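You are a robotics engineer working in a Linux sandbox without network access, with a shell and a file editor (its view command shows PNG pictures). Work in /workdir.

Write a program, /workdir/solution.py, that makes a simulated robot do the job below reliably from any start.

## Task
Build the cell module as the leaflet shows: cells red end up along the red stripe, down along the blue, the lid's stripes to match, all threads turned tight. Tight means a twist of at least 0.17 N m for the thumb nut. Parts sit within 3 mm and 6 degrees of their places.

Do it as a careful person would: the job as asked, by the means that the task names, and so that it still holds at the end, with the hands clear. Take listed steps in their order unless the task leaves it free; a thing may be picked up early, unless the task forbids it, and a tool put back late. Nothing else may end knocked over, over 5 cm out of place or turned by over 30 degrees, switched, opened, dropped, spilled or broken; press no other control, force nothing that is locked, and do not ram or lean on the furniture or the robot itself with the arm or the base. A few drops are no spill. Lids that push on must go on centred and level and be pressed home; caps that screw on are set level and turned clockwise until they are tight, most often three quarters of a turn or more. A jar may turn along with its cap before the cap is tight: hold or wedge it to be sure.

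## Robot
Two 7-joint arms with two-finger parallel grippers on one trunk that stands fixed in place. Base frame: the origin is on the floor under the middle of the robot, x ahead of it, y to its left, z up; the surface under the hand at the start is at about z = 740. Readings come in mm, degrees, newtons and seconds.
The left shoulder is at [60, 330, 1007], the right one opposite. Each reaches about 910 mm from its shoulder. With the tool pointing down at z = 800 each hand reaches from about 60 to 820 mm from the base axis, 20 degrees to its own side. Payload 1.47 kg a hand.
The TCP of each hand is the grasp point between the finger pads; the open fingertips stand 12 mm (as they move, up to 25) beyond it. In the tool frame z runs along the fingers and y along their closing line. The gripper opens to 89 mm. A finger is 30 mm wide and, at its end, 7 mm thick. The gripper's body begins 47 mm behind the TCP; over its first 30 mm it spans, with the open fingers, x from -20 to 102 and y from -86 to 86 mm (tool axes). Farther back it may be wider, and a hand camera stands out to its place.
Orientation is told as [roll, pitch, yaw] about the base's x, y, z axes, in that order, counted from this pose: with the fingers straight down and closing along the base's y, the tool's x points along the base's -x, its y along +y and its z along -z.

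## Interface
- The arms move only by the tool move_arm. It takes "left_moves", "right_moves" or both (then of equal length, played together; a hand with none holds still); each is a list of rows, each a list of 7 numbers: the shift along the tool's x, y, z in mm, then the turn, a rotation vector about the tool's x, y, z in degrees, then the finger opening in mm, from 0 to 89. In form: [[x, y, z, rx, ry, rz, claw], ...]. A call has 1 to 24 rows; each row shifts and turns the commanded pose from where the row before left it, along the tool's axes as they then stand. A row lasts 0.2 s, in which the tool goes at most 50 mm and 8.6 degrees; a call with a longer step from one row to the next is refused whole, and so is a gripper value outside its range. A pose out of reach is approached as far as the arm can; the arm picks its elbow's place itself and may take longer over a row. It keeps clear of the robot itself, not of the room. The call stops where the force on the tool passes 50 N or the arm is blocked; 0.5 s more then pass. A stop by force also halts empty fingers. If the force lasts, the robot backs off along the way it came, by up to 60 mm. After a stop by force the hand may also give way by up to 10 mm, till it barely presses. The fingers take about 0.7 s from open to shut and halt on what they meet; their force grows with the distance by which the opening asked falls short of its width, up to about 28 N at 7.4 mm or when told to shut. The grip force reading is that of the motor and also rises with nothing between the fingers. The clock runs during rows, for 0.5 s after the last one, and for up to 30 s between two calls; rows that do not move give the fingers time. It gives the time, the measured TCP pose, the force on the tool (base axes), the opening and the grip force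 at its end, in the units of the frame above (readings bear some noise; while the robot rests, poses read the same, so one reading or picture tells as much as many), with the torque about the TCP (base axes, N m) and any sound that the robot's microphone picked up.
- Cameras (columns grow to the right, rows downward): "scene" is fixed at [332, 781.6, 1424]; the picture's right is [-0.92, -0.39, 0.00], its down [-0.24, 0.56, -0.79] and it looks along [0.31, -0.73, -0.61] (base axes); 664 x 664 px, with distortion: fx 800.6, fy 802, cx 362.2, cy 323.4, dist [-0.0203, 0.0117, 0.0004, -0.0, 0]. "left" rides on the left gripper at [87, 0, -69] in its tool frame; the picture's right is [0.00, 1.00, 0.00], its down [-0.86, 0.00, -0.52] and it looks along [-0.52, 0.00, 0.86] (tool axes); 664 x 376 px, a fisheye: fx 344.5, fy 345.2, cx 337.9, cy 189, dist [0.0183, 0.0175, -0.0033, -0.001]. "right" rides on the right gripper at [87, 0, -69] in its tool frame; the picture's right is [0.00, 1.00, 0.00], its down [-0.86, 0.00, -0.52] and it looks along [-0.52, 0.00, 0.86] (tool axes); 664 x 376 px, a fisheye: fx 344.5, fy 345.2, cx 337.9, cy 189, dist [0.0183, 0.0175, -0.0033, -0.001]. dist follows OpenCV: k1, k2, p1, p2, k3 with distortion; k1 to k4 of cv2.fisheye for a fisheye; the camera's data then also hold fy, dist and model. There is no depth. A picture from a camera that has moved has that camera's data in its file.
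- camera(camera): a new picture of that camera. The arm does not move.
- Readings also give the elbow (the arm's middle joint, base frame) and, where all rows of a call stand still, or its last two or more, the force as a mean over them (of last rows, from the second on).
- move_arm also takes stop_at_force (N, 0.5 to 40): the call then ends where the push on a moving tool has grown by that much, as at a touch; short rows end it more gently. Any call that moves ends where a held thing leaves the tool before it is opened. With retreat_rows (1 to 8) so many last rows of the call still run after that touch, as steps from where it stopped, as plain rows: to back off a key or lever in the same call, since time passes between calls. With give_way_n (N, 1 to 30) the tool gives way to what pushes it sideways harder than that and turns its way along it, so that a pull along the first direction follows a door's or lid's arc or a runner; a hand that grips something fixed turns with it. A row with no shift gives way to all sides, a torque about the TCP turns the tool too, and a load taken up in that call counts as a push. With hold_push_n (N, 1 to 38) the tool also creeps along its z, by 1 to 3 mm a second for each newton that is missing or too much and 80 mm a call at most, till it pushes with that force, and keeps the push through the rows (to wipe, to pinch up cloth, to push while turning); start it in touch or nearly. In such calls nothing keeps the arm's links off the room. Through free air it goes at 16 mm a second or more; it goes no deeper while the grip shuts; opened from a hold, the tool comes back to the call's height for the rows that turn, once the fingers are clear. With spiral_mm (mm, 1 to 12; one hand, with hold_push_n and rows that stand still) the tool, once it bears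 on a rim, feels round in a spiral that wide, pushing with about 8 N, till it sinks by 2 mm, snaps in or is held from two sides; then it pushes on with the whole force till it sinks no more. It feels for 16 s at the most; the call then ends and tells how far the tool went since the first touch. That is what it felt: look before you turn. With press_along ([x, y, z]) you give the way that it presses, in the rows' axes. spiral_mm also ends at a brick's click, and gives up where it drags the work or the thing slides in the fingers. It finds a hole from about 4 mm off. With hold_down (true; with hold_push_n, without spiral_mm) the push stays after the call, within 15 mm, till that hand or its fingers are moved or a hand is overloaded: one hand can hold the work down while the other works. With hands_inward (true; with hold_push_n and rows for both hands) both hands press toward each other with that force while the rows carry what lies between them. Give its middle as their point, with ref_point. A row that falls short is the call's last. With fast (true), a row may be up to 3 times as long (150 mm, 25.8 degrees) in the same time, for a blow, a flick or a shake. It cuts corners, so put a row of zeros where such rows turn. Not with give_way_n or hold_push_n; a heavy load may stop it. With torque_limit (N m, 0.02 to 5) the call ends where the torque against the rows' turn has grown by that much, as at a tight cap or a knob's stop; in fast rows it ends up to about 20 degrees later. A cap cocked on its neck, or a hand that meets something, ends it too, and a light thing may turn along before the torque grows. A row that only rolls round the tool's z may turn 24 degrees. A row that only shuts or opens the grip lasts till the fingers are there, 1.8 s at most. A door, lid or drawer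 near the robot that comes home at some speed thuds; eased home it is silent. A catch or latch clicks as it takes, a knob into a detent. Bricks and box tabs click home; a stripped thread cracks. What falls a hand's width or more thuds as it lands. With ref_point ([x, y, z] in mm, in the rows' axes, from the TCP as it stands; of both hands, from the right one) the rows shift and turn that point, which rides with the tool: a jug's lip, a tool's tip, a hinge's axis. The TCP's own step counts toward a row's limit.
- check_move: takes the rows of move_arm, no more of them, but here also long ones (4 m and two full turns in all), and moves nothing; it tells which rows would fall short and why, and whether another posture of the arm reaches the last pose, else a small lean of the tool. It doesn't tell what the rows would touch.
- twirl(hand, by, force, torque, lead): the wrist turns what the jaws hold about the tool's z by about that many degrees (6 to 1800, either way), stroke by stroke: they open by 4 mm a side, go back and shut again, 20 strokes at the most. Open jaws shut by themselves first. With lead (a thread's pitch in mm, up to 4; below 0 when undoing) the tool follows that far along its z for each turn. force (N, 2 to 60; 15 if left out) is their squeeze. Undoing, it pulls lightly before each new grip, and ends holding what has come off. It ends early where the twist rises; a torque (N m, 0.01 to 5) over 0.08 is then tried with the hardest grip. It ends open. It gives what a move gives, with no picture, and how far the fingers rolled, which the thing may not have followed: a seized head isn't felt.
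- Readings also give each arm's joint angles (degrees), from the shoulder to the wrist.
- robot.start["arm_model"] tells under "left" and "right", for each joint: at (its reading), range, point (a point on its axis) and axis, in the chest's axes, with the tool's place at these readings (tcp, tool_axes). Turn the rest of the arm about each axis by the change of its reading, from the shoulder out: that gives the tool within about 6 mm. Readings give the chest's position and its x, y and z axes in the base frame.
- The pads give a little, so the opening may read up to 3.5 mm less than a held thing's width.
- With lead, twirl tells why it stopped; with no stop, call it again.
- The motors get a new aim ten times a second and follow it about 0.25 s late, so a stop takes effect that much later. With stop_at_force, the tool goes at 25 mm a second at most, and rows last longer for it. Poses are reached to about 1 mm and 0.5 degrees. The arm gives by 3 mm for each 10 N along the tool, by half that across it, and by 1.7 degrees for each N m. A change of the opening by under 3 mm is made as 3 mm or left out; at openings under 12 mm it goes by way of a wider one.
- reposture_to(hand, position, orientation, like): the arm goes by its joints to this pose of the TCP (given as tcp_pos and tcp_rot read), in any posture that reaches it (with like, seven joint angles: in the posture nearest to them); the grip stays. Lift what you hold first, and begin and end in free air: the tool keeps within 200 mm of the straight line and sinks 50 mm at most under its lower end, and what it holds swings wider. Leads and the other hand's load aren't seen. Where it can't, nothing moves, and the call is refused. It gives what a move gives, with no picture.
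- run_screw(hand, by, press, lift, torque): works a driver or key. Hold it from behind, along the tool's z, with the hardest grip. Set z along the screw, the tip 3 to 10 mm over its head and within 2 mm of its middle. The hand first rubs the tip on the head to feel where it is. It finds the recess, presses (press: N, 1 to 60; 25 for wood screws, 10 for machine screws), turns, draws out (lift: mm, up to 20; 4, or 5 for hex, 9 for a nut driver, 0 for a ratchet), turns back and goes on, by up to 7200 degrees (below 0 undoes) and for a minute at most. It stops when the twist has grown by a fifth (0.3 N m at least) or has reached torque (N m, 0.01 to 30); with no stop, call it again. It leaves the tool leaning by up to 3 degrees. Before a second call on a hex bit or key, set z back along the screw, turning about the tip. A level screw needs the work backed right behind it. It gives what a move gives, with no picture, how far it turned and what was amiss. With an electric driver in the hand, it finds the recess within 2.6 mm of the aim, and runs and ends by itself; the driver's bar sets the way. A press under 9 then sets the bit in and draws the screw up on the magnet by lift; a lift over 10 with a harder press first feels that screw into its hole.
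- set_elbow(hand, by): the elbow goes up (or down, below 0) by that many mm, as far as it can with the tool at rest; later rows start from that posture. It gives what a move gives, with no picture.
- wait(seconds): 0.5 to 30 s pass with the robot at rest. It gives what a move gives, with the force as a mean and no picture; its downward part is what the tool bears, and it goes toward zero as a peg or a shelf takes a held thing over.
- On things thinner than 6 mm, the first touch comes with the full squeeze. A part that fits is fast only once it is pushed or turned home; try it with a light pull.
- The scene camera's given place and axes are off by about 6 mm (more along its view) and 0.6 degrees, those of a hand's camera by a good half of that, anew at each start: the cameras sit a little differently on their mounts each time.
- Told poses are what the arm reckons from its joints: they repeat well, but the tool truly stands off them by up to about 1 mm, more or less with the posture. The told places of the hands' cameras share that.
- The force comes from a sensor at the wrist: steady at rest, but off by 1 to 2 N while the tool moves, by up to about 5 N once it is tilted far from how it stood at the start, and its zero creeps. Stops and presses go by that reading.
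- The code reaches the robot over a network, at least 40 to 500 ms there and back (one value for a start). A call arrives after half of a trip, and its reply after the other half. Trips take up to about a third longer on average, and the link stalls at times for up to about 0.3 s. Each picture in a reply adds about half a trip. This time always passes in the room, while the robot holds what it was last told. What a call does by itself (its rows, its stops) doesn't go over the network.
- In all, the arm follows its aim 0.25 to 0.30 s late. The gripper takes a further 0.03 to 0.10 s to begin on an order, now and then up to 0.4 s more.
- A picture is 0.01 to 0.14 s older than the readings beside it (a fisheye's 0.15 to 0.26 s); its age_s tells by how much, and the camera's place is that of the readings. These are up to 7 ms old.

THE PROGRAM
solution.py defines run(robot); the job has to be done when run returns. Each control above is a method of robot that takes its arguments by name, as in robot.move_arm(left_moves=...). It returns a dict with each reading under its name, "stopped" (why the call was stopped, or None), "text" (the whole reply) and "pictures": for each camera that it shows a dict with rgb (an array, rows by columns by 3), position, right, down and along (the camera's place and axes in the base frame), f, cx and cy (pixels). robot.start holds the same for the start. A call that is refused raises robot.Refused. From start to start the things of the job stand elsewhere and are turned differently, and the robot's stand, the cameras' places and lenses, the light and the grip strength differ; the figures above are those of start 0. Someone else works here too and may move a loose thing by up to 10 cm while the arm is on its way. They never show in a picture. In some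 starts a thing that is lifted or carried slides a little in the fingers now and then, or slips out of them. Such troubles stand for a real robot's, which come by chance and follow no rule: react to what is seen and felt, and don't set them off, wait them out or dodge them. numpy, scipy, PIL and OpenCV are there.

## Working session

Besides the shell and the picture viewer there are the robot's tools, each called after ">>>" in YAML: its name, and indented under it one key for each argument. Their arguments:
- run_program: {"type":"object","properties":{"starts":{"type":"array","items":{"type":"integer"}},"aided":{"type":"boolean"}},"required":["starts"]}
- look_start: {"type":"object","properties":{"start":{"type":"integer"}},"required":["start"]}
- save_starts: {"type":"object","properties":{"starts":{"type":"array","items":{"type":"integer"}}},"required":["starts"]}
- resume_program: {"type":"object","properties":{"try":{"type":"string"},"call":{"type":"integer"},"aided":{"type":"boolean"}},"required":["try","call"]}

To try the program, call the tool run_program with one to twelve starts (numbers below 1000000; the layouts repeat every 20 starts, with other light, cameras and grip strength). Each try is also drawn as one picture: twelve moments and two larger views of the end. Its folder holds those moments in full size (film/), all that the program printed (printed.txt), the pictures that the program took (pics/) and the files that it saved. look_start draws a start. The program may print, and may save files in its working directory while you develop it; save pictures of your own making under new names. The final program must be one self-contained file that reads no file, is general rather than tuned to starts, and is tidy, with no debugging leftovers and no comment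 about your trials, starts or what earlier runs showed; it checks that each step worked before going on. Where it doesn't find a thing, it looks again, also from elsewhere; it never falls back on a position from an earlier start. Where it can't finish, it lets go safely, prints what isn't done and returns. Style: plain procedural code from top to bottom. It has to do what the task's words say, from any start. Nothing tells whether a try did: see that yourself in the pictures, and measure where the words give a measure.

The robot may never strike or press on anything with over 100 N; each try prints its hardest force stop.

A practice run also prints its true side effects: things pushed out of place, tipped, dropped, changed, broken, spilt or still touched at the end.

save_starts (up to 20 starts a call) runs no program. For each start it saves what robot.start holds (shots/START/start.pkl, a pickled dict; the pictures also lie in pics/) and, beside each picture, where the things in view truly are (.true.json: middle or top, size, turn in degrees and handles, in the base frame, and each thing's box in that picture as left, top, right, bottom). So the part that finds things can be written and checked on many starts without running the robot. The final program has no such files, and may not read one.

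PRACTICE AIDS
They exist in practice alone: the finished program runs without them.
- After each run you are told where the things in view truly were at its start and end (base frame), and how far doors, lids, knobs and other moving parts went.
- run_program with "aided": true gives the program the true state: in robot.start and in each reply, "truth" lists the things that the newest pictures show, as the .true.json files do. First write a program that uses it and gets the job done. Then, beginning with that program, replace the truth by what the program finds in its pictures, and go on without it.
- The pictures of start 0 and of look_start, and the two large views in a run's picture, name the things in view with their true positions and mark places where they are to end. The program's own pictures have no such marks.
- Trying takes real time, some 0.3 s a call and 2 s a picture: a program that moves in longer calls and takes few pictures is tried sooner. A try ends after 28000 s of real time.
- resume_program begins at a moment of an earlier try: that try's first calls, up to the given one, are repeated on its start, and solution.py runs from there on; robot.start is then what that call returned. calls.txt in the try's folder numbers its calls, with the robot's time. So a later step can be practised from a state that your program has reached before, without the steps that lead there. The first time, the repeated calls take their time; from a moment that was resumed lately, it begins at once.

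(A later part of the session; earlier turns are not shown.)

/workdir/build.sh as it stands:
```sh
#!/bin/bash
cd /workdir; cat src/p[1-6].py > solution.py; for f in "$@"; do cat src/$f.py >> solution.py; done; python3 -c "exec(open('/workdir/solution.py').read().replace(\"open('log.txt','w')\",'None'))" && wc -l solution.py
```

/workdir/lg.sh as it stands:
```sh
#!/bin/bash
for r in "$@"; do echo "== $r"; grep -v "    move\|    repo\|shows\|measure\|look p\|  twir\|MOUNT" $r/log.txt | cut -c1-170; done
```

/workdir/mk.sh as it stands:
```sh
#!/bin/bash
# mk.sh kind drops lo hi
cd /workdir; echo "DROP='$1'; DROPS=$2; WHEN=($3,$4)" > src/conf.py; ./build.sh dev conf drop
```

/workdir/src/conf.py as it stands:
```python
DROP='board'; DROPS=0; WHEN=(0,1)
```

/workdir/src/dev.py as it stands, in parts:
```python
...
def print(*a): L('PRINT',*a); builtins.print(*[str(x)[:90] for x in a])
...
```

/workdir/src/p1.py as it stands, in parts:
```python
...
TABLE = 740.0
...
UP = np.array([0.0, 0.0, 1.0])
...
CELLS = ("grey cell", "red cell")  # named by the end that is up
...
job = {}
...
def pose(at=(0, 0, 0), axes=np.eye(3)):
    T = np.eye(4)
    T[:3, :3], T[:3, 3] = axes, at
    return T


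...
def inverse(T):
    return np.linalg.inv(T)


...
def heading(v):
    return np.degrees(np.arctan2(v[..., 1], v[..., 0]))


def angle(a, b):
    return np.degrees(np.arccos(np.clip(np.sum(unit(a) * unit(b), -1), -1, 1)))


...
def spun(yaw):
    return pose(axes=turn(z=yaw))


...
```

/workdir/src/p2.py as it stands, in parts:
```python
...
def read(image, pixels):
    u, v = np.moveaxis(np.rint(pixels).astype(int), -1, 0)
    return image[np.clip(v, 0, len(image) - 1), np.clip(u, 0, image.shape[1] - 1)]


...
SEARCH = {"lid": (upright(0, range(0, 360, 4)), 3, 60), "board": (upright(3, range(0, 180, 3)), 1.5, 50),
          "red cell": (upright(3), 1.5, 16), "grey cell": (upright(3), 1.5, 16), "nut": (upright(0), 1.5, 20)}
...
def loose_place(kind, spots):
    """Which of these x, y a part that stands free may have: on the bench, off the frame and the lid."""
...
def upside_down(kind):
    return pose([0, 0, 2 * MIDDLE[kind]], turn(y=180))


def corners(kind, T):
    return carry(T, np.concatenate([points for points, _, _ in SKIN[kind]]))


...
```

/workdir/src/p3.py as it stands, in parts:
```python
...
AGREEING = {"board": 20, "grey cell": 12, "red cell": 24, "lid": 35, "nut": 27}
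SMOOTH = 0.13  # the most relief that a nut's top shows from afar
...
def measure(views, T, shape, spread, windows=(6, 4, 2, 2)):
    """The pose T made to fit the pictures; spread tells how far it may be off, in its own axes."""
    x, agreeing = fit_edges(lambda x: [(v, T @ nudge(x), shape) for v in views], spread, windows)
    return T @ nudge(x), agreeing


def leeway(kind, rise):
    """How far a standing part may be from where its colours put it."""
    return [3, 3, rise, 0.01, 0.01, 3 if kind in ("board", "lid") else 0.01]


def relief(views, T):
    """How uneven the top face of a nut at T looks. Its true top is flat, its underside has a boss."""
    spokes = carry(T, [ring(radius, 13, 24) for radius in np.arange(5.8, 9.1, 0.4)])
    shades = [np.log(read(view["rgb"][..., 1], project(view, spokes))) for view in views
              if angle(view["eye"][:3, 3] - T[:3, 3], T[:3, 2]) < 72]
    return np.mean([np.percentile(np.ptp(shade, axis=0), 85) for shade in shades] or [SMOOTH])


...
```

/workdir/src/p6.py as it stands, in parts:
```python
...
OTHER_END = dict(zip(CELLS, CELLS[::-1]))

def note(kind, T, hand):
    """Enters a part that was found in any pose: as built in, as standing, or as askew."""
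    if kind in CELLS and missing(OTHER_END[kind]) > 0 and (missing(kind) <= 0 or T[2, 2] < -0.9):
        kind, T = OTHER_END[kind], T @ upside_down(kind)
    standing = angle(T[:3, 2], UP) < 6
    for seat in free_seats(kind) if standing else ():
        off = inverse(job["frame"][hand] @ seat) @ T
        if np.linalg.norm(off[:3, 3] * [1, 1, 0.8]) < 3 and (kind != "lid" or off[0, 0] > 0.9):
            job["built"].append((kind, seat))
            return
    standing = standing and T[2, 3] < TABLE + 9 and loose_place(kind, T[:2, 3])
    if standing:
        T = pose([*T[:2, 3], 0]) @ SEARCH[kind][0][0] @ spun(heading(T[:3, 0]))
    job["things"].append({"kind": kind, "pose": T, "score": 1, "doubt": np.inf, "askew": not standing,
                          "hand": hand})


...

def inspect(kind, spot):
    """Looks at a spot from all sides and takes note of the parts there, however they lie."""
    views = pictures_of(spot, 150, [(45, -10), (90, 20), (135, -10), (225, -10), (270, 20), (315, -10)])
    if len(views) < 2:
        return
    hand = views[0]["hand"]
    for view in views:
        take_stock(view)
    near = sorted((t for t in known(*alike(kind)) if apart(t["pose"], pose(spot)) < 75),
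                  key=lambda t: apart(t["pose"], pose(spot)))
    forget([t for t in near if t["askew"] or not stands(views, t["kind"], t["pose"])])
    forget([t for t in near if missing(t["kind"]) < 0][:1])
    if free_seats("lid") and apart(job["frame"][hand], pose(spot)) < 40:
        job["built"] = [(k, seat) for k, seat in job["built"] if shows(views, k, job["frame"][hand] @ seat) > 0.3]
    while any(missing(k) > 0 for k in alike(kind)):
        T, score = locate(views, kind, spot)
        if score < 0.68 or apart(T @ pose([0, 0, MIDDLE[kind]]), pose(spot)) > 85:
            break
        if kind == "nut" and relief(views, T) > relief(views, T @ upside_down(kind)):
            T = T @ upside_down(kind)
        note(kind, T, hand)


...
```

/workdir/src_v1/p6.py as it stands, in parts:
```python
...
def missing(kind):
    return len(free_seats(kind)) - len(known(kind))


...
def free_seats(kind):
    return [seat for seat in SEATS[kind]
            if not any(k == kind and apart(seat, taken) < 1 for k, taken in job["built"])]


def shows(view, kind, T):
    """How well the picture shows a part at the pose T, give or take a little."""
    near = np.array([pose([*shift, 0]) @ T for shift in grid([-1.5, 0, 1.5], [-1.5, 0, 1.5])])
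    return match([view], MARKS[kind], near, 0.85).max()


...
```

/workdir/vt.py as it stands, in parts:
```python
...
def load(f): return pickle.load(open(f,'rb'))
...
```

```bash
cd /workdir && for r in runs/020_*; do echo $r; sed -n '/OFFSET/,/LETGO/p' $r/log.txt | grep "OFFSET\|stop_a\|LETGO" | cut -c1-140; done; ./mk.sh lid 1 0.3 1.0
```

```text
runs/020_start152
  104 #48 OFFSET [-1.5 -0.4]
  110 #51     move r 13 {'stop_a': 3} [598.5 -68.1 817.6] yaw -90 tilt 0.3 w 6.0 F [1.7 0.4 0.3] j3 9 the force on the tool changed by a 
  113 #53     move r 13 {'stop_a': 3} [597.9 -66.4 825. ] yaw -90 tilt 0.4 w 6.0 F [-0.1  0.2  0.1] j3 9 the force on the tool changed by a 
  118 #56     move r 13 {'stop_a': 3} [598.2 -69.3 824.8] yaw -90 tilt 0.3 w 6.0 F [-0.1 -0.2  0.4] j3 9 the force on the tool changed by a 
  123 #59     move r 13 {'stop_a': 3} [599.3 -67.7 816.3] yaw -90 tilt 0.3 w 6.0 F [-0.1  0.2 -0.5] j3 9  
  125 #60     move r 1 {'stop_a': 8} [599.9 -67.7 799.1] yaw -90 tilt 0.3 w 6.0 F [-0.1  0.1  0.7] j3 9 the force on the tool changed by a 
  125 #60   LETGO short 2.4
runs/020_start162
  111 #47 OFFSET [-1.3 -1.2]
  117 #50     move r 13 {'stop_a': 3} [649.2 -19.8 815.5] yaw 90 tilt 0.2 w 6.1 F [ 0.   0.2 -0.3] j3 17  
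  119 #51     move r 1 {'stop_a': 8} [649.2 -19.7 797.3] yaw 90 tilt 0.3 w 6.1 F [2.1 0.  0.1] j3 16 the force on the tool changed by a 
  119 #51   LETGO short 1.9
runs/020_start169
   90 #44 OFFSET [-1.5  0.3]
   94 #46     move l 13 {'stop_a': 3} [ 548.3 -119.2  815.8] yaw -90 tilt 0.2 w 6.0 F [ 2.7 -0.5  0.3] j3 -26  
   96 #47     move l 1 {'stop_a': 8} [ 548.5 -120.2  796.5] yaw -90 tilt 0.2 w 6.0 F [1.3 0.  0.6] j3 -25 the force on the tool changed by a
   96 #47   LETGO short 1.2
runs/020_start171
  104 #45 OFFSET [-1.3 -1.1]
  108 #47     move l 13 {'stop_a': 3} [548.1 -21.1 823. ] yaw 90 tilt 0.4 w 6.0 F [-0.2 -0.5  0.5] j3 2 the force on the tool changed by a 
  113 #49     move l 13 {'stop_a': 3} [548.8 -20.4 816.7] yaw 90 tilt 0.4 w 6.0 F [2.  0.  0.2] j3 2  
  115 #50     move l 1 {'stop_a': 8} [549.2 -19.9 797.2] yaw 90 tilt 0.2 w 6.0 F [2.5 0.  0.2] j3 2 the force on the tool changed by a 
  115 #50   LETGO short 0.9
1564 solution.py
```

>>> run_program:
  starts: [163,166,168,170,174,175]
  aided: true

```text
start 163: the program ran to its end; ended at 728 s after 342 calls; force stops 0; side effects: none; picture: runs/021_start163/film.png
truly, at the start (base frame, mm): battery cell middle [413.0, 281.0, 772.0], turned -169.0 degrees; battery cell middle [630.0, 251.0, 778.0], turned -105.0 degrees; battery cell middle [619.0, 212.0, 778.0], turned -105.0 degrees; battery cell middle [449.0, 123.0, 772.0], turned -151.0 degrees; battery cell middle [691.0, 276.0, 778.0], turned -105.0 degrees; battery cell middle [680.0, 237.0, 778.0], turned -105.0 degrees; battery cell middle [670.0, 199.0, 778.0], turned -105.0 degrees; battery cell middle [646.0, -14.0, 772.0], turned 24.0 degrees; protection board middle [383.0, -30.0, 766.0], turned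 -94.0 degrees; contact lid middle [608.0, -153.0, 752.0], turned -92.0 degrees; thumb nut middle [611.0, -313.0, 746.0], turned -119.0 degrees; thumb nut middle [686.0, -259.0, 746.0], turned 179.0 degrees; board rest middle [383.0, -30.0, 748.0], turned -94.0 degrees; cell frame middle [550.0, 30.0, 788.0], turned -90.0 degrees; cell block middle [650.0, 225.0, 751.0], turned -105.0 degrees
truly, at the end (base frame, mm): battery cell middle [413.0, 281.0, 772.0], turned -169.0 degrees; battery cell middle [630.0, 251.0, 778.0], turned -105.0 degrees; battery cell middle [619.0, 212.0, 778.0], turned -105.0 degrees; battery cell middle [449.0, 123.0, 772.0], turned -151.0 degrees; battery cell middle [691.0, 276.0, 778.0], turned -105.0 degrees; battery cell middle [680.0, 237.0, 778.0], turned -105.0 degrees; battery cell middle [670.0, 199.0, 778.0], turned -105.0 degrees; battery cell middle [649.0, -9.0, 772.0], turned 25.0 degrees; protection board middle [383.0, -30.0, 766.0], turned -94.0 degrees; contact lid middle [549.0, 30.0, 824.0], turned -90.0 degrees; thumb nut middle [611.0, -313.0, 746.0], turned -119.0 degrees; thumb nut middle [686.0, -259.0, 746.0], turned 179.0 degrees; scrap tray middle [490.0, -700.0, 754.0], turned -90.0 degrees
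setback: dropped by the harness
setback: stopped in row 4 (right hand): the force on the tool changed by as much as was as
setback: stopped in row 3 (right hand): the force on the tool changed by as much as was as
setback: stopped in row 3 (right hand): the force on the tool changed by as much as was as
setback: stopped in row 3 (right hand): the force on the tool changed by as much as was as
setback: stopped in row 3 (right hand): the force on the tool changed by as much as was as
setback: stopped in row 4 (right hand): the force on the tool changed by as much as was as
setback: stopped in row 3 (right hand): the force on the tool changed by as much as was as
setback: stopped in row 3 (right hand): the force on the tool changed by as much as was as
setback: stopped in row 3 (right hand): the force on the tool changed by as much as was as
setback: stopped in row 3 (right hand): the force on the tool changed by as much as was as
the cell module is built
built 10 cpu 13

start 166: the program ran to its end; ended at 478 s after 217 calls; force stops 0; side effects: none; picture: runs/021_start166/film.png
truly, at the start (base frame, mm): battery cell middle [673.0, 386.0, 772.0], turned 43.0 degrees; battery cell middle [539.0, 275.0, 778.0], turned -85.0 degrees; battery cell middle [542.0, 235.0, 778.0], turned -85.0 degrees; battery cell middle [378.0, 139.0, 772.0], turned 15.0 degrees; battery cell middle [587.0, 319.0, 778.0], turned -85.0 degrees; battery cell middle [652.0, 268.0, 772.0], turned 170.0 degrees; battery cell middle [594.0, 240.0, 778.0], turned -85.0 degrees; battery cell middle [644.0, 87.0, 772.0], turned 71.0 degrees; protection board middle [530.0, -167.0, 766.0], turned -104.0 degrees; contact lid middle [624.0, -196.0, 752.0], turned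 88.0 degrees; thumb nut middle [400.0, -107.0, 746.0], turned 46.0 degrees; thumb nut middle [511.0, -294.0, 746.0], turned 20.0 degrees; board rest middle [530.0, -167.0, 748.0], turned -104.0 degrees; cell frame middle [550.0, 30.0, 788.0], turned -90.0 degrees; cell block middle [566.0, 257.0, 751.0], turned -85.0 degrees
truly, at the end (base frame, mm): battery cell middle [673.0, 386.0, 772.0], turned 43.0 degrees; battery cell middle [539.0, 275.0, 778.0], turned -85.0 degrees; battery cell middle [542.0, 235.0, 778.0], turned -85.0 degrees; battery cell middle [378.0, 139.0, 772.0], turned 15.0 degrees; battery cell middle [587.0, 319.0, 778.0], turned -85.0 degrees; battery cell middle [652.0, 268.0, 772.0], turned 170.0 degrees; battery cell middle [594.0, 240.0, 778.0], turned -85.0 degrees; battery cell middle [644.0, 87.0, 772.0], turned 71.0 degrees; protection board middle [522.0, -168.0, 766.0], turned -97.0 degrees; contact lid middle [549.0, 29.0, 824.0], turned -90.0 degrees; thumb nut middle [400.0, -107.0, 746.0], turned 46.0 degrees; thumb nut middle [511.0, -294.0, 746.0], turned 20.0 degrees; cell block middle [566.0, 257.0, 751.0], turned -85.0 degrees; scrap tray middle [490.0, -700.0, 754.0], turned -90.0 degrees; board rest middle [525.0, -168.0, 748.0], turned -97.0 degrees
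setback: dropped by the harness
setback: stopped in row 2 (right hand): the force on the tool changed by as much as was as
setback: stopped in row 3 (right hand): the force on the tool changed by as much as was as
setback: stopped in row 3 (right hand): the force on the tool changed by as much as was as
setback: stopped in row 3 (left hand): the force on the tool changed by as much as was ask
setback: stopped in row 3 (left hand): the force on the tool changed by as much as was ask
setback: stopped in row 4 (left hand): the force on the tool changed by as much as was ask
the cell module is built
built 10 cpu 10

start 168: the program ran to its end; ended at 315 s after 170 calls; force stops 0; side effects: none; picture: runs/021_start168/film.png
truly, at the start (base frame, mm): battery cell middle [648.0, 359.0, 772.0], turned -82.0 degrees; battery cell middle [488.0, 282.0, 778.0], turned -112.0 degrees; battery cell middle [473.0, 245.0, 778.0], turned -112.0 degrees; battery cell middle [459.0, 208.0, 778.0], turned -112.0 degrees; battery cell middle [551.0, 300.0, 778.0], turned -112.0 degrees; battery cell middle [536.0, 263.0, 778.0], turned -112.0 degrees; battery cell middle [522.0, 226.0, 778.0], turned -112.0 degrees; battery cell middle [715.0, -8.0, 772.0], turned 0.0 degrees; protection board middle [512.0, -119.0, 766.0], turned -93.0 degrees; contact lid middle [686.0, -247.0, 752.0], turned 177.0 degrees; thumb nut middle [481.0, 40.0, 746.0], turned 17.0 degrees; thumb nut middle [577.0, -314.0, 746.0], turned -127.0 degrees; board rest middle [512.0, -119.0, 748.0], turned -93.0 degrees; cell frame middle [600.0, 30.0, 788.0], turned -90.0 degrees; cell block middle [505.0, 254.0, 751.0], turned -112.0 degrees
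truly, at the end (base frame, mm): battery cell middle [648.0, 359.0, 772.0], turned -82.0 degrees; battery cell middle [488.0, 282.0, 778.0], turned -112.0 degrees; battery cell middle [473.0, 245.0, 778.0], turned -112.0 degrees; battery cell middle [459.0, 208.0, 778.0], turned -112.0 degrees; battery cell middle [551.0, 300.0, 778.0], turned -112.0 degrees; battery cell middle [536.0, 263.0, 778.0], turned -112.0 degrees; battery cell middle [522.0, 226.0, 778.0], turned -112.0 degrees; battery cell middle [715.0, -8.0, 772.0], turned 0.0 degrees; protection board middle [508.0, -119.0, 766.0], turned -92.0 degrees; contact lid middle [599.0, 30.0, 824.0], turned -90.0 degrees; thumb nut middle [481.0, 40.0, 746.0], turned 17.0 degrees; thumb nut middle [577.0, -314.0, 746.0], turned -127.0 degrees; cell block middle [505.0, 254.0, 751.0], turned -112.0 degrees; scrap tray middle [540.0, -700.0, 754.0], turned -90.0 degrees
setback: stopped in row 5 (right hand): the held thing left the tool; the commanded pose i
setback: dropped by the harness
setback: stopped in row 4 (right hand): the force on the tool changed by as much as was as
setback: stopped in row 4 (right hand): the force on the tool changed by as much as was as
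setback: stopped in row 4 (right hand): the force on the tool changed by as much as was as
the cell module is built
built 10 cpu 8

start 170: the program ran to its end; ended at 252 s after 121 calls; force stops 0; side effects: none; picture: runs/021_start170/film.png
truly, at the start (base frame, mm): battery cell middle [368.0, 237.0, 772.0], turned 84.0 degrees; battery cell middle [529.0, 301.0, 778.0], turned -87.0 degrees; battery cell middle [531.0, 261.0, 778.0], turned -87.0 degrees; battery cell middle [387.0, 191.0, 772.0], turned 6.0 degrees; battery cell middle [579.0, 344.0, 778.0], turned -87.0 degrees; battery cell middle [772.0, 244.0, 772.0], turned 39.0 degrees; battery cell middle [583.0, 264.0, 778.0], turned -87.0 degrees; battery cell middle [641.0, 120.0, 772.0], turned 169.0 degrees; protection board middle [390.0, -30.0, 766.0], turned -114.0 degrees; contact lid middle [653.0, -264.0, 752.0], turned 85.0 degrees; thumb nut middle [452.0, -226.0, 746.0], turned -154.0 degrees; thumb nut middle [388.0, -286.0, 746.0], turned -92.0 degrees; board rest middle [390.0, -30.0, 748.0], turned -114.0 degrees; cell frame middle [550.0, 30.0, 788.0], turned -90.0 degrees; cell block middle [556.0, 283.0, 751.0], turned -87.0 degrees; module leaflet middle [866.0, -48.0, 873.0], turned -81.0 degrees
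truly, at the end (base frame, mm): battery cell middle [368.0, 237.0, 772.0], turned 84.0 degrees; battery cell middle [529.0, 301.0, 778.0], turned -87.0 degrees; battery cell middle [531.0, 261.0, 778.0], turned -87.0 degrees; battery cell middle [387.0, 191.0, 772.0], turned 6.0 degrees; battery cell middle [579.0, 344.0, 778.0], turned -87.0 degrees; battery cell middle [772.0, 244.0, 772.0], turned 39.0 degrees; battery cell middle [583.0, 264.0, 778.0], turned -87.0 degrees; battery cell middle [641.0, 120.0, 772.0], turned 169.0 degrees; protection board middle [390.0, -30.0, 766.0], turned -114.0 degrees; contact lid middle [549.0, 29.0, 824.0], turned -90.0 degrees; thumb nut middle [452.0, -226.0, 746.0], turned -154.0 degrees; thumb nut middle [388.0, -286.0, 746.0], turned -92.0 degrees; cell block middle [556.0, 283.0, 751.0], turned -87.0 degrees; scrap tray middle [490.0, -700.0, 754.0], turned -90.0 degrees
setback: dropped by the harness
setback: the lid has slid in the fingers
the cell module is built
built 10 cpu 6

start 174: the program ran to its end; ended at 179 s after 85 calls; force stops 0; side effects: none; picture: runs/021_start174/film.png
truly, at the start (base frame, mm): battery cell middle [625.0, 344.0, 772.0], turned 30.0 degrees; battery cell middle [621.0, 225.0, 778.0], turned -89.0 degrees; battery cell middle [622.0, 185.0, 778.0], turned -89.0 degrees; battery cell middle [623.0, 145.0, 778.0], turned -89.0 degrees; battery cell middle [673.0, 266.0, 778.0], turned -89.0 degrees; battery cell middle [673.0, 226.0, 778.0], turned -89.0 degrees; battery cell middle [674.0, 186.0, 778.0], turned -89.0 degrees; battery cell middle [675.0, 73.0, 772.0], turned -138.0 degrees; protection board middle [543.0, -270.0, 766.0], turned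 -102.0 degrees; contact lid middle [675.0, -263.0, 752.0], turned 101.0 degrees; thumb nut middle [455.0, -245.0, 746.0], turned -109.0 degrees; thumb nut middle [410.0, -128.0, 746.0], turned 80.0 degrees; board rest middle [543.0, -270.0, 748.0], turned -102.0 degrees; cell block middle [648.0, 206.0, 751.0], turned -89.0 degrees; cell frame middle [600.0, -70.0, 788.0], turned -90.0 degrees
truly, at the end (base frame, mm): battery cell middle [625.0, 344.0, 772.0], turned 30.0 degrees; battery cell middle [621.0, 225.0, 778.0], turned -89.0 degrees; battery cell middle [622.0, 185.0, 778.0], turned -89.0 degrees; battery cell middle [623.0, 145.0, 778.0], turned -89.0 degrees; battery cell middle [673.0, 266.0, 778.0], turned -89.0 degrees; battery cell middle [673.0, 226.0, 778.0], turned -89.0 degrees; battery cell middle [674.0, 186.0, 778.0], turned -89.0 degrees; battery cell middle [675.0, 73.0, 772.0], turned -138.0 degrees; protection board middle [543.0, -270.0, 766.0], turned -102.0 degrees; contact lid middle [600.0, -71.0, 824.0], turned -90.0 degrees; thumb nut middle [455.0, -245.0, 746.0], turned -109.0 degrees; thumb nut middle [410.0, -128.0, 746.0], turned 80.0 degrees; board rest middle [543.0, -270.0, 748.0], turned -102.0 degrees
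setback: dropped by the harness
the cell module is built
built 10 cpu 6

start 175: the program ran to its end; ended at 223 s after 113 calls; force stops 0; side effects: none; picture: runs/021_start175/film.png
truly, at the start (base frame, mm): battery cell middle [454.0, 296.0, 772.0], turned 59.0 degrees; battery cell middle [539.0, 261.0, 778.0], turned -86.0 degrees; battery cell middle [542.0, 221.0, 778.0], turned -86.0 degrees; battery cell middle [484.0, 106.0, 772.0], turned -148.0 degrees; battery cell middle [588.0, 305.0, 778.0], turned -86.0 degrees; battery cell middle [694.0, 155.0, 772.0], turned 115.0 degrees; battery cell middle [594.0, 225.0, 778.0], turned -86.0 degrees; battery cell middle [436.0, 41.0, 772.0], turned 68.0 degrees; protection board middle [494.0, -185.0, 766.0], turned -100.0 degrees; contact lid middle [627.0, -170.0, 752.0], turned 14.0 degrees; thumb nut middle [341.0, -51.0, 746.0], turned 70.0 degrees; thumb nut middle [534.0, -430.0, 746.0], turned -12.0 degrees; cell frame middle [550.0, -20.0, 788.0], turned -90.0 degrees; board rest middle [494.0, -185.0, 748.0], turned -100.0 degrees; cell block middle [566.0, 243.0, 751.0], turned -86.0 degrees; module leaflet middle [837.0, -67.0, 873.0], turned -94.0 degrees
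truly, at the end (base frame, mm): battery cell middle [454.0, 296.0, 772.0], turned 59.0 degrees; battery cell middle [539.0, 261.0, 778.0], turned -86.0 degrees; battery cell middle [542.0, 221.0, 778.0], turned -86.0 degrees; battery cell middle [484.0, 106.0, 772.0], turned -148.0 degrees; battery cell middle [588.0, 305.0, 778.0], turned -86.0 degrees; battery cell middle [694.0, 155.0, 772.0], turned 115.0 degrees; battery cell middle [594.0, 225.0, 778.0], turned -86.0 degrees; battery cell middle [436.0, 41.0, 772.0], turned 68.0 degrees; protection board middle [494.0, -185.0, 766.0], turned -100.0 degrees; contact lid middle [550.0, -19.0, 824.0], turned -90.0 degrees; thumb nut middle [341.0, -51.0, 746.0], turned 70.0 degrees; thumb nut middle [534.0, -430.0, 746.0], turned -12.0 degrees; cell block middle [566.0, 243.0, 751.0], turned -86.0 degrees; board rest middle [494.0, -185.0, 748.0], turned -100.0 degrees; scrap tray middle [490.0, -750.0, 754.0], turned -90.0 degrees
setback: dropped by the harness
the cell module is built
built 10 cpu 6
```

```bash
cd /workdir && grep -v "    move\|    repo\|look p\|MOUNT\|strays\|SEARCH\|RECOVER\|KNOWN\|inspected" runs/021_start163/log.txt | cut -c1-150 | sed -n '5,50p'; echo; grep -v "    move\|    repo\|look p\|MOUNT\|strays\|SEARCH\|RECOVER\|KNOWN\|inspected\|shows" runs/021_start166/log.txt | cut -c1-150 | sed -n '4,40p'
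```

```text
  106 #44 PRINT setback: dropped by the harness
  113 #49 INSPECT lid [606.7 -88.6 755. ]
  135 #61   measure p21 lid [607.6 -85.9 746.8   0.    0.  -22.9] [87, 103, 66, 76, 116, 64] err [0.6 0.1 0.3] tilt 5
  135 #61   shows p21 lid [607.6 -85.9 746.8] 0.89
  135 #61   STANDS True
  135 #61 INSPECT lid [608.2 -87.  740. ]
  164 #74   measure p27 lid [607.5 -86.1 746.8   0.    0.  -22.9] [92, 99, 50, 73, 117, 62] err [ 0.5 -0.1  0.3] tilt 5
  164 #74   shows p27 lid [607.5 -86.1 746.8] 0.89
  164 #74   STANDS True
  164 #74 TAKE lid  right [608.4 -87.  740. ] tilt 10 cost 26 (16, 34, 26)
  168 #76   shows p28 lid [605.4 -88.2 740. ] 1.00
  168 #76   measure p28 lid [607.1 -88.2 740.3  -0.    0.  -22.7] [81] err [ 0.1 -2.2 -6.2] tilt 5
  174 #78 PRINT setback: stopped in row 4 (right hand): the force on the tool changed by as much as was asked; the commanded pose now lies on the row'
  190 #84 INSPECT lid [606.  -83.4 740. ]
  212 #96   measure p35 lid [607.8 -85.2 746.5   0.    0.  -22.8] [91, 108, 67, 81, 120, 56] err [-0.2 -0.2  0. ] tilt 5
  212 #96   shows p35 lid [607.8 -85.2 746.5] 0.87
  212 #96   STANDS True
  212 #96 TAKE lid  right [608.  -86.5 740. ] tilt 10 cost 28 (16, 34, 26)
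  222 #99   shows p36 lid [608.  -86.5 740. ] 0.88
  222 #99   measure p36 lid [608.8 -84.9 740.1  -0.   -0.  -23.3] [70] err [ 0.8  0.1 -6.4] tilt 5
  227 #101 PRINT setback: stopped in row 3 (right hand): the force on the tool changed by as much as was asked; the commanded pose now lies on the row
  234 #105 INSPECT lid [606. -83. 740.]
  257 #117   measure p43 lid [608.  -85.  746.7   0.    0.  -22.7] [91, 107, 68, 73, 126, 66] err [-0.  -0.   0.2] tilt 5
  257 #117   shows p43 lid [608.  -85.  746.7] 0.87
  257 #117   STANDS True
  257 #117 TAKE lid  right [609.  -86.4 740. ] tilt 5 cost 43 (16, 34, 26)
  266 #120   shows p44 lid [610. -81. 740.] 1.00
  266 #120   measure p44 lid [608.6 -84.7 740.1  -0.   -0.  -23. ] [72] err [ 0.6  0.3 -6.4] tilt 5
  272 #122 PRINT setback: stopped in row 3 (right hand): the force on the tool changed by as much as was asked; the commanded pose now lies on the row
  278 #126 INSPECT lid [606.8 -82.5 740. ]
  301 #138   measure p51 lid [608.7 -84.2 746.9   0.    0.  -22.6] [89, 108, 77, 71, 127, 64] err [ 0.7 -0.2  0.4] tilt 5
  301 #138   shows p51 lid [608.7 -84.2 746.9] 0.87
  301 #138   STANDS True
  301 #138 TAKE lid  right [609.  -85.8 740. ] tilt 25 cost 45 (16, 34, 26)
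  306 #140   shows p52 lid [607.8 -85.2 740. ] 1.00
  306 #140   measure p52 lid [608.5 -86.  740.3  -0.   -0.  -23.8] [86] err [ 0.5 -2.  -6.2] tilt 5
  311 #142 PRINT setback: stopped in row 3 (right hand): the force on the tool changed by as much as was asked; the commanded pose now lies on the row
  328 #149 INSPECT lid [606.8 -82.5 740. ]
  351 #161   measure p59 lid [608.9 -84.1 747.    0.    0.  -22.6] [86, 99, 76, 81, 115, 63] err [-0.1 -0.1  0.5] tilt 5
  351 #161   shows p59 lid [608.9 -84.1 747. ] 0.87
  351 #161   STANDS True
  351 #161 TAKE lid  right [609.  -85.8 740. ] tilt 5 cost 52 (16, 34, 26)
  356 #163   shows p60 lid [608. -87. 740.] 1.00
  356 #163   measure p60 lid [608.  -87.3 740.1   0.    0.  -21.8] [75] err [-1.  -3.3 -6.4] tilt 5
  361 #165 PRINT setback: stopped in row 3 (right hand): the force on the tool changed by as much as was asked; the commanded pose now lies on the row
  368 #169 INSPECT lid [608. -82. 740.]

  109 #45 PRINT setback: dropped by the harness
  116 #50 INSPECT lid [ 600.6 -105.   740. ]
  138 #62   measure p21 lid [ 602.4 -106.9  744.9    0.     0.   100.7] [42, 52, 34, 55, 73, 59] err [-1.6 -0.9 -3.6] tilt 7
  138 #62   STANDS True
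  138 #62 TAKE lid  right [ 601.5 -108.   740. ] tilt 5 cost 23 (16, 34, 26)
  144 #64   measure p22 lid [ 602.5 -107.1  740.1   -0.     0.   100.3] [63] err [-1.5 -1.1 -8.4] tilt 7
  149 #66 PRINT setback: stopped in row 2 (right hand): the force on the tool changed by as much as was asked; the commanded pose now lies on the row'
  155 #70 INSPECT lid [ 601. -103.  740.]
  178 #82   measure p29 lid [ 603.3 -106.3  745.     0.     0.   100.4] [47, 56, 38, 65, 78, 53] err [-1.7 -0.3 -3.5] tilt 7
  178 #82   STANDS True
  178 #82 TAKE lid  right [ 605. -107.  740.] tilt 15 cost 29 (16, 34, 26)
  181 #84   measure p30 lid [ 607.5 -106.2  739.8    0.     0.   100.7] [49] err [ 2.5 -0.2 -8.7] tilt 7
  186 #86 PRINT setback: stopped in row 3 (right hand): the force on the tool changed by as much as was asked; the commanded pose now lies on the row'
  198 #91 INSPECT lid [ 601. -102.  740.]
  220 #103   measure p37 lid [ 604.  -105.9  744.7    0.     0.   100.5] [42, 61, 45, 55, 77, 56] err [-1.  -0.9 -3.8] tilt 7
  220 #103   STANDS True
  220 #103 TAKE lid  right [ 605.2 -106.5  740. ] tilt 0 cost 41 (16, 34, 26)
  226 #105   measure p38 lid [ 603.6 -106.   740.1   -0.     0.   100.3] [67] err [-1.4 -1.  -8.4] tilt 7
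  230 #107 PRINT setback: stopped in row 3 (right hand): the force on the tool changed by as much as was asked; the commanded pose now lies on the row
  237 #111 INSPECT lid [ 601.5 -102.   740. ]
  259 #123   measure p45 lid [ 604.6 -106.2  745.     0.     0.   101. ] [41, 55, 40, 46, 86, 58] err [-1.4 -1.2 -3.5] tilt 7
  259 #123   STANDS True
  259 #123 TAKE lid  left [ 605.2 -106.5  740. ] tilt 0 cost 42 (16, 34, 26)
  279 #129   measure p46 lid [ 607.4 -104.1  739.9    0.     0.   101.3] [74] err [ 1.4  0.9 -8.6] tilt 7
  284 #131 PRINT setback: stopped in row 3 (left hand): the force on the tool changed by as much as was asked; the commanded pose now lies on the row'
  299 #137 INSPECT lid [ 602. -102.  740.]
  321 #149   measure p53 lid [ 605.1 -106.4  745.     0.     0.   101.3] [36, 46, 42, 59, 78, 61] err [-1.9 -1.4 -3.5] tilt 7
  321 #149   STANDS True
  321 #149   plan aside lid [ 606.5 -106.5  740. ] cost 46 0.3s
  321 #149 TAKE lid  left [ 606.5 -106.5  740. ] tilt 20 cost 53 (16, 34, 26)
  339 #154   measure p54 lid [ 605.1 -104.6  740.2   -0.     0.   101.3] [72] err [-1.9  0.4 -8.3] tilt 7
  344 #156 PRINT setback: stopped in row 3 (left hand): the force on the tool changed by as much as was asked; the commanded pose now lies on the row'
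  355 #161 INSPECT lid [ 605.4 -105.   740. ]
  377 #173   measure p61 lid [ 605.9 -106.   743.9    0.     0.   100.2] [108, 134, 88, 78, 144, 106] err [-1.1 -0.   0.4] tilt 2
  377 #173   STANDS True
  377 #173   plan aside lid [ 606.4 -106.3  740. ] cost 54 0.3s
  377 #173 TAKE lid  left [ 606.4 -106.3  740. ] tilt 5 cost 63 (16, 34, 26)
```

```bash
cd /workdir && for r in 170 168 175; do grep -v "    move\|    repo\|look p\|MOUNT\|strays\|SEARCH\|RECOVER\|KNOWN\|inspected\|shows" runs/021_start$r/log.txt | cut -c1-150 | sed -n '4,24p'; echo; done
```

```text
   99 #44 PRINT setback: dropped by the harness
  105 #49 INSPECT lid [ 616.7 -159.4  740. ]
  125 #61   measure p21 lid [ 616.1 -159.2  740.4   -0.     0.   112.6] [121, 148, 137, 132, 161, 145] err [ 0.1  0.8 -0.1] tilt 0
  125 #61   STANDS True
  125 #61 TAKE lid  right [ 616.1 -159.4  740. ] tilt 5 cost 20 (16, 34, 26)
  130 #63   measure p22 lid [ 616.  -159.4  740.3    0.     0.   112.6] [167] err [-0.   0.6 -0.2] tilt 0
  134 #66   measure p23 lid [ 616.1 -159.2  740.8    0.     0.   112.7] [168, 74] err [0.1 0.8 0.3] tilt 0
  145 #72   measure p24 lid [550.2  31.6 864.   -0.3  -0.    0.4] [75] err [0.2 0.6 0.5] tilt 1
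  145 #72   SLID
  145 #72 PRINT setback: the lid has slid in the fingers
  148 #74 PUT [ 340.  -180.   739.4] part tilt 0
  160 #79   LETGO short 5.6
  170 #84 INSPECT lid [ 340.3 -180.3  740. ]
  190 #96   measure p31 lid [ 340.4 -179.9  740.4    0.     0.  -165.1] [135, 171, 137, 134, 168, 133] err [ 0.4  1.1 -0.1] tilt 0
  190 #96   STANDS True
  190 #96 TAKE lid  right [ 340.5 -180.4  740. ] tilt 5 cost 21 (16, 34, 26)
  198 #99   measure p32 lid [ 340.6 -180.1  740.2   -0.     0.  -165.1] [164] err [ 0.6  0.9 -0.3] tilt 0
  203 #102   measure p33 lid [ 340.6 -180.2  740.6   -0.     0.  -165.2] [162, 78] err [0.6 0.8 0.1] tilt 0
  212 #106   measure p34 lid [550.4  31.5 868.4  -0.1  -0.2  -0.2] [68] err [ 0.4  0.5 -1.1] tilt 0
  239 #114   LETGO short 0.8
  252 #121 PRINT the cell module is built

   90 #41 PRINT setback: stopped in row 5 (right hand): the held thing left the tool; the commanded pose is now the measured one
   96 #46 INSPECT lid [ 685.9 -243.8  740. ]
  115 #58   measure p21 lid [ 685.6 -243.6  741.3   -0.    -0.   -96.6] [143, 156, 139, 123, 162, 120] err [-0.4 -0.6  0.8] tilt 0
  115 #58   STANDS True
  115 #58 TAKE lid  right [ 687.  -244.5  740. ] tilt 5 cost 20 (16, 34, 26)
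  120 #60   measure p22 lid [ 685.7 -243.7  740.5   -0.     0.   -96.7] [154] err [-0.3 -0.7  0. ] tilt 0
  125 #63   measure p23 lid [ 685.7 -243.8  741.8    0.    -0.   -96.7] [162, 64] err [-0.3 -0.8  1.3] tilt 0
  136 #70 PRINT setback: dropped by the harness
  144 #75 INSPECT lid [ 586.5 -126.   740. ]
  164 #87   measure p30 lid [ 586.5 -125.5  744.6    0.     0.   -24.5] [92, 140, 88, 90, 126, 70] err [-1.5  0.5  2.1] tilt 3
  164 #87   STANDS True
  164 #87 TAKE lid  right [ 586.7 -125.7  740. ] tilt 0 cost 21 (16, 34, 26)
  173 #90   measure p31 lid [ 587.2 -125.2  740.2    0.     0.   -24.8] [80] err [-0.8  0.8 -2.3] tilt 3
  177 #92 PRINT setback: stopped in row 4 (right hand): the force on the tool changed by as much as was asked; the commanded pose now lies on the row'
  184 #96 INSPECT lid [ 586.5 -125.   740. ]
  203 #108   measure p38 lid [ 586.9 -125.5  744.5    0.     0.   -24.4] [101, 133, 89, 94, 129, 72] err [-1.1  0.5  2. ] tilt 3
  203 #108   STANDS True
  203 #108 TAKE lid  right [ 587.3 -125.3  740. ] tilt 10 cost 23 (16, 34, 26)
  207 #110   measure p39 lid [ 587.1 -126.7  740.3   -0.     0.   -24.9] [83] err [-0.9 -0.7 -2.2] tilt 3
  212 #112 PRINT setback: stopped in row 4 (right hand): the force on the tool changed by as much as was asked; the commanded pose now lies on the row
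  219 #116 INSPECT lid [ 586.8 -124.2  740. ]

   98 #45 PRINT setback: dropped by the harness
  104 #50 INSPECT lid [615.  -49.5 740. ]
  124 #62   LOCATE p21 6 lid [616.1 -50.5 763.3] tilt 20 yaw -1 score 0.97 err [-0.9 -0.5 -0.7] tilt 18 0.4s
  124 #62   plan aside lid [612.2 -50.4 752.5] cost 36 0.2s
  124 #62 TAKE lid ASKEW right [612.2 -50.4 752.5] tilt 22 cost 36 (16, 34, 26)
  143 #72 PUT [340.  140.  740.2] part tilt 0
  154 #76   LETGO short 0.0
  170 #83 INSPECT lid [340.2 140.8 740. ]
  190 #95   measure p28 lid [ 340.6  140.9  740.6    0.     0.  -119.7] [121, 141, 139, 135, 152, 136] err [-0.4  0.9  0.1] tilt 0
  190 #95   STANDS True
  190 #95 TAKE lid  left [340.2 141.  740. ] tilt 0 cost 21 (16, 34, 26)
  195 #97   measure p29 lid [ 340.5  140.7  740.3   -0.     0.  -119.8] [167] err [-0.5  0.7 -0.2] tilt 0
  199 #100   measure p30 lid [ 340.4  140.7  740.8    0.    -0.  -119.8] [163, 68] err [-0.6  0.7  0.3] tilt 0
  207 #104   measure p31 lid [550.5 -18.5 868.6  -0.1  -0.3  -0.2] [66] err [ 0.4 -0.5  0.1] tilt 0
  213 #107   LETGO short 1.5
  223 #113 PRINT the cell module is built
```

```bash
cd /workdir && python3 - <<'E'
p='src/p6.py'; s=open(p).read()
old=s[s.index('def note(kind, T, hand):'):s.index('def inspect(kind, spot):')]
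new='''def levelled(kind, T):
    """The pose of a part that stands properly near the pose T, or None if T is too far from that."""
    rest = SEARCH[kind][0][0]
    level = pose([*T[:2, 3], 0]) @ rest @ spun(heading(T[:3, 0]))
    near = abs(corners(kind, T) - corners(kind, level)).max() < 3.5 + rest[2, 3] - TABLE
    return level if near and loose_place(kind, T[:2, 3]) else None


def note(kind, T, hand):
    """Enters a part that was found in any pose: as built in, as standing, or as askew."""
    if kind in CELLS and missing(OTHER_END[kind]) > 0 and (missing(kind) <= 0 or T[2, 2] < -0.9):
        kind, T = OTHER_END[kind], T @ upside_down(kind)
    for seat in free_seats(kind) if angle(T[:3, 2], UP) < 6 else ():
        off = inverse(job["frame"][hand] @ seat) @ T
        if np.linalg.norm(off[:3, 3] * [1, 1, 0.8]) < 3 and (kind != "lid" or off[0, 0] > 0.9):
            job["built"].append((kind, seat))
            return
    level = levelled(kind, T)
    job["things"].append({"kind": kind, "pose": T if level is None else level, "askew": level is None,
                          "score": 1, "doubt": np.inf, "hand": hand})


def stands(views, kind, T):
    """Whether pictures from all sides show a part that stands as it should near the pose T."""
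    T, agreeing = measure(views, T, kind, leeway(kind, 3))
    return (np.percentile(agreeing, 65) > AGREEING[kind] and shows(views, kind, T) > 0.5
            and levelled(kind, T) is not None and (kind != "nut" or relief(views, T) < SMOOTH))


'''
s=s.replace(old,new)
open(p,'w').write(s)
E
grep -h "measure.*cell.*,.*,.*,\|measure.*board.*,.*,.*," runs/01[2-9]*/log.txt | cut -c1-150 | head -30; ./mk.sh lid 1 0.3 1.0
```

```text
  128 #62   measure p21 board [ 519.7 -268.9  745.3   -0.    -0.   165.8] [21, 35, 44, 26, 49, 41] err [-3.3  2.1  0.3] tilt 11
  127 #62   measure p21 board [561.8 -54.  742.    0.    0.  178.5] [11, 12, 13, 11, 13, 0] err [10.8  9.  20. ] tilt 90
  215 #105   measure p31 board [474.8 119.5 746.5   0.    0.  148.5] [10, 28, 7, 3, 6, 13] err [-2.2 16.5 24.5] tilt 90
  357 #174   measure p42 board [483.3   0.6 739.9   0.    0.   89.6] [53, 69, 60, 64, 69, 44] err [-0.7  0.6 -0.1] tilt 0
  126 #61   measure p21 board [ 531.3 -231.7  743.5   -0.    -0.    22.7] [6, 0, 25, 18, 0, 3] err [  8.3 -12.7  14.5] tilt 90
  151 #64   measure p22 board [ 535.4 -107.1  744.9    0.    -0.    12.3] [44, 77, 50, 37, 68, 48] err [ 1.4  0.9 -0.1] tilt 0
  184 #77   measure p28 board [ 535.3 -107.2  744.9   -0.     0.    12.2] [43, 68, 48, 39, 66, 44] err [ 1.3  0.8 -0.1] tilt 0
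1569 solution.py
```

>>> run_program:
  starts: [163,166,168]
  aided: true

```text
start 163: the program ran to its end; ended at 242 s after 115 calls; force stops 0; side effects: none; picture: runs/022_start163/film.png
truly, at the start (base frame, mm): battery cell middle [413.0, 281.0, 772.0], turned -169.0 degrees; battery cell middle [630.0, 251.0, 778.0], turned -105.0 degrees; battery cell middle [619.0, 212.0, 778.0], turned -105.0 degrees; battery cell middle [449.0, 123.0, 772.0], turned -151.0 degrees; battery cell middle [691.0, 276.0, 778.0], turned -105.0 degrees; battery cell middle [680.0, 237.0, 778.0], turned -105.0 degrees; battery cell middle [670.0, 199.0, 778.0], turned -105.0 degrees; battery cell middle [646.0, -14.0, 772.0], turned 24.0 degrees; protection board middle [383.0, -30.0, 766.0], turned -94.0 degrees; contact lid middle [608.0, -153.0, 752.0], turned -92.0 degrees; thumb nut middle [611.0, -313.0, 746.0], turned -119.0 degrees; thumb nut middle [686.0, -259.0, 746.0], turned 179.0 degrees; board rest middle [383.0, -30.0, 748.0], turned -94.0 degrees; cell frame middle [550.0, 30.0, 788.0], turned -90.0 degrees; cell block middle [650.0, 225.0, 751.0], turned -105.0 degrees
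truly, at the end (base frame, mm): battery cell middle [413.0, 281.0, 772.0], turned -169.0 degrees; battery cell middle [630.0, 251.0, 778.0], turned -105.0 degrees; battery cell middle [619.0, 212.0, 778.0], turned -105.0 degrees; battery cell middle [449.0, 123.0, 772.0], turned -151.0 degrees; battery cell middle [691.0, 276.0, 778.0], turned -105.0 degrees; battery cell middle [680.0, 237.0, 778.0], turned -105.0 degrees; battery cell middle [670.0, 199.0, 778.0], turned -105.0 degrees; battery cell middle [661.0, -18.0, 772.0], turned 60.0 degrees; protection board middle [383.0, -30.0, 766.0], turned -94.0 degrees; contact lid middle [550.0, 31.0, 824.0], turned -90.0 degrees; thumb nut middle [611.0, -313.0, 746.0], turned -119.0 degrees; thumb nut middle [686.0, -259.0, 746.0], turned 179.0 degrees; scrap tray middle [490.0, -700.0, 754.0], turned -90.0 degrees
setback: dropped by the harness
the cell module is built
built 10 cpu 6

start 166: the program ran to its end; ended at 206 s after 96 calls; force stops 0; side effects: none; picture: runs/022_start166/film.png
truly, at the start (base frame, mm): battery cell middle [673.0, 386.0, 772.0], turned 43.0 degrees; battery cell middle [539.0, 275.0, 778.0], turned -85.0 degrees; battery cell middle [542.0, 235.0, 778.0], turned -85.0 degrees; battery cell middle [378.0, 139.0, 772.0], turned 15.0 degrees; battery cell middle [587.0, 319.0, 778.0], turned -85.0 degrees; battery cell middle [652.0, 268.0, 772.0], turned 170.0 degrees; battery cell middle [594.0, 240.0, 778.0], turned -85.0 degrees; battery cell middle [644.0, 87.0, 772.0], turned 71.0 degrees; protection board middle [530.0, -167.0, 766.0], turned -104.0 degrees; contact lid middle [624.0, -196.0, 752.0], turned 88.0 degrees; thumb nut middle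 [400.0, -107.0, 746.0], turned 46.0 degrees; thumb nut middle [511.0, -294.0, 746.0], turned 20.0 degrees; board rest middle [530.0, -167.0, 748.0], turned -104.0 degrees; cell frame middle [550.0, 30.0, 788.0], turned -90.0 degrees; cell block middle [566.0, 257.0, 751.0], turned -85.0 degrees
truly, at the end (base frame, mm): battery cell middle [673.0, 386.0, 772.0], turned 43.0 degrees; battery cell middle [539.0, 275.0, 778.0], turned -85.0 degrees; battery cell middle [542.0, 235.0, 778.0], turned -85.0 degrees; battery cell middle [378.0, 139.0, 772.0], turned 15.0 degrees; battery cell middle [587.0, 319.0, 778.0], turned -85.0 degrees; battery cell middle [652.0, 268.0, 772.0], turned 170.0 degrees; battery cell middle [594.0, 240.0, 778.0], turned -85.0 degrees; battery cell middle [644.0, 87.0, 772.0], turned 71.0 degrees; protection board middle [527.0, -183.0, 766.0], turned -104.0 degrees; contact lid middle [550.0, 30.0, 824.0], turned -89.0 degrees; thumb nut middle [400.0, -107.0, 746.0], turned 46.0 degrees; thumb nut middle [511.0, -294.0, 746.0], turned 20.0 degrees; cell block middle [566.0, 257.0, 751.0], turned -85.0 degrees; scrap tray middle [490.0, -700.0, 754.0], turned -90.0 degrees; board rest middle [530.0, -167.0, 748.0], turned -104.0 degrees
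setback: dropped by the harness
the cell module is built
built 10 cpu 6

start 168: the program ran to its end; ended at 224 s after 115 calls; force stops 0; side effects: none; picture: runs/022_start168/film.png
truly, at the start (base frame, mm): battery cell middle [648.0, 359.0, 772.0], turned -82.0 degrees; battery cell middle [488.0, 282.0, 778.0], turned -112.0 degrees; battery cell middle [473.0, 245.0, 778.0], turned -112.0 degrees; battery cell middle [459.0, 208.0, 778.0], turned -112.0 degrees; battery cell middle [551.0, 300.0, 778.0], turned -112.0 degrees; battery cell middle [536.0, 263.0, 778.0], turned -112.0 degrees; battery cell middle [522.0, 226.0, 778.0], turned -112.0 degrees; battery cell middle [715.0, -8.0, 772.0], turned 0.0 degrees; protection board middle [512.0, -119.0, 766.0], turned -93.0 degrees; contact lid middle [686.0, -247.0, 752.0], turned 177.0 degrees; thumb nut middle [481.0, 40.0, 746.0], turned 17.0 degrees; thumb nut middle [577.0, -314.0, 746.0], turned -127.0 degrees; board rest middle [512.0, -119.0, 748.0], turned -93.0 degrees; cell frame middle [600.0, 30.0, 788.0], turned -90.0 degrees; cell block middle [505.0, 254.0, 751.0], turned -112.0 degrees
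truly, at the end (base frame, mm): battery cell middle [648.0, 359.0, 772.0], turned -82.0 degrees; battery cell middle [488.0, 282.0, 778.0], turned -112.0 degrees; battery cell middle [473.0, 245.0, 778.0], turned -112.0 degrees; battery cell middle [459.0, 208.0, 778.0], turned -112.0 degrees; battery cell middle [551.0, 300.0, 778.0], turned -112.0 degrees; battery cell middle [536.0, 263.0, 778.0], turned -112.0 degrees; battery cell middle [522.0, 226.0, 778.0], turned -112.0 degrees; battery cell middle [738.0, 31.0, 749.0], turned -27.0 degrees; protection board middle [512.0, -119.0, 766.0], turned -93.0 degrees; contact lid middle [599.0, 31.0, 824.0], turned -90.0 degrees; thumb nut middle [481.0, 40.0, 746.0], turned 17.0 degrees; thumb nut middle [577.0, -314.0, 746.0], turned -127.0 degrees; cell block middle [505.0, 254.0, 751.0], turned -112.0 degrees; scrap tray middle [540.0, -700.0, 754.0], turned -90.0 degrees
setback: dropped by the harness
the cell module is built
built 10 cpu 7
```

```bash
cd /workdir && ./lg.sh runs/022_start168 | cut -c1-150 | sed -n '3,20p'; python3 - <<'E'
import pickle
for n in (14,15,16,22):
    d=pickle.load(open('/workdir/runs/022_start168/p%03d.pkl'%n,'rb'))
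    print(n,[(t['centre'],t['tilt']) for t in d['truth'] if t['name']=='battery cell' and t['centre'][1]<100])
E
./mk.sh nut 2 0.6 1.05
```

```text
   68 #31 TAKE lid  right [ 685.5 -246.   740. ] tilt 5 cost 26 (16, 34, 26)
   97 #45 PRINT setback: dropped by the harness
   97 #45 RECOVER
  100 #48 SEARCH lid 1 [599.1  28.6 904.2]
  105 #50   strays p15 [[669.0, -63.0]] {'nut': '2'}
  105 #50 INSPECT lid [668.5 -63.2 755. ]
  124 #62   STANDS False
  124 #62   LOCATE p21 6 lid [669.8 -62.1 758. ] tilt 10 yaw -40 score 0.96 err [-0.2 -0.1  0. ] tilt 9 0.4s
  124 #62   inspected {'lid': '1*', 'nut': '2'} built 9
  124 #62   plan aside lid [668.3 -60.8 746.7] cost 23 0.2s
  124 #62 TAKE lid ASKEW right [668.3 -60.8 746.7] tilt 11 cost 23 (16, 34, 26)
  142 #71 PUT [380.  -40.  740.6] part tilt 0
  150 #75   LETGO short -1.2
  155 #78 SEARCH lid 1 [380.  -40.  740.6]
  158 #80   strays p22 [] {'lid': '1', 'nut': '2'}
  158 #80 INSPECT lid [380.2 -40.5 740. ]
  178 #92   STANDS True
  178 #92   inspected {'lid': '1', 'nut': '2'} built 9
14 [([715.0, -8.0, 772.0], 0)]
15 [([738.0, 31.0, 749.0], 90)]
16 [([738.0, 31.0, 749.0], 90)]
22 [([738.0, 31.0, 749.0], 90)]
1569 solution.py
```

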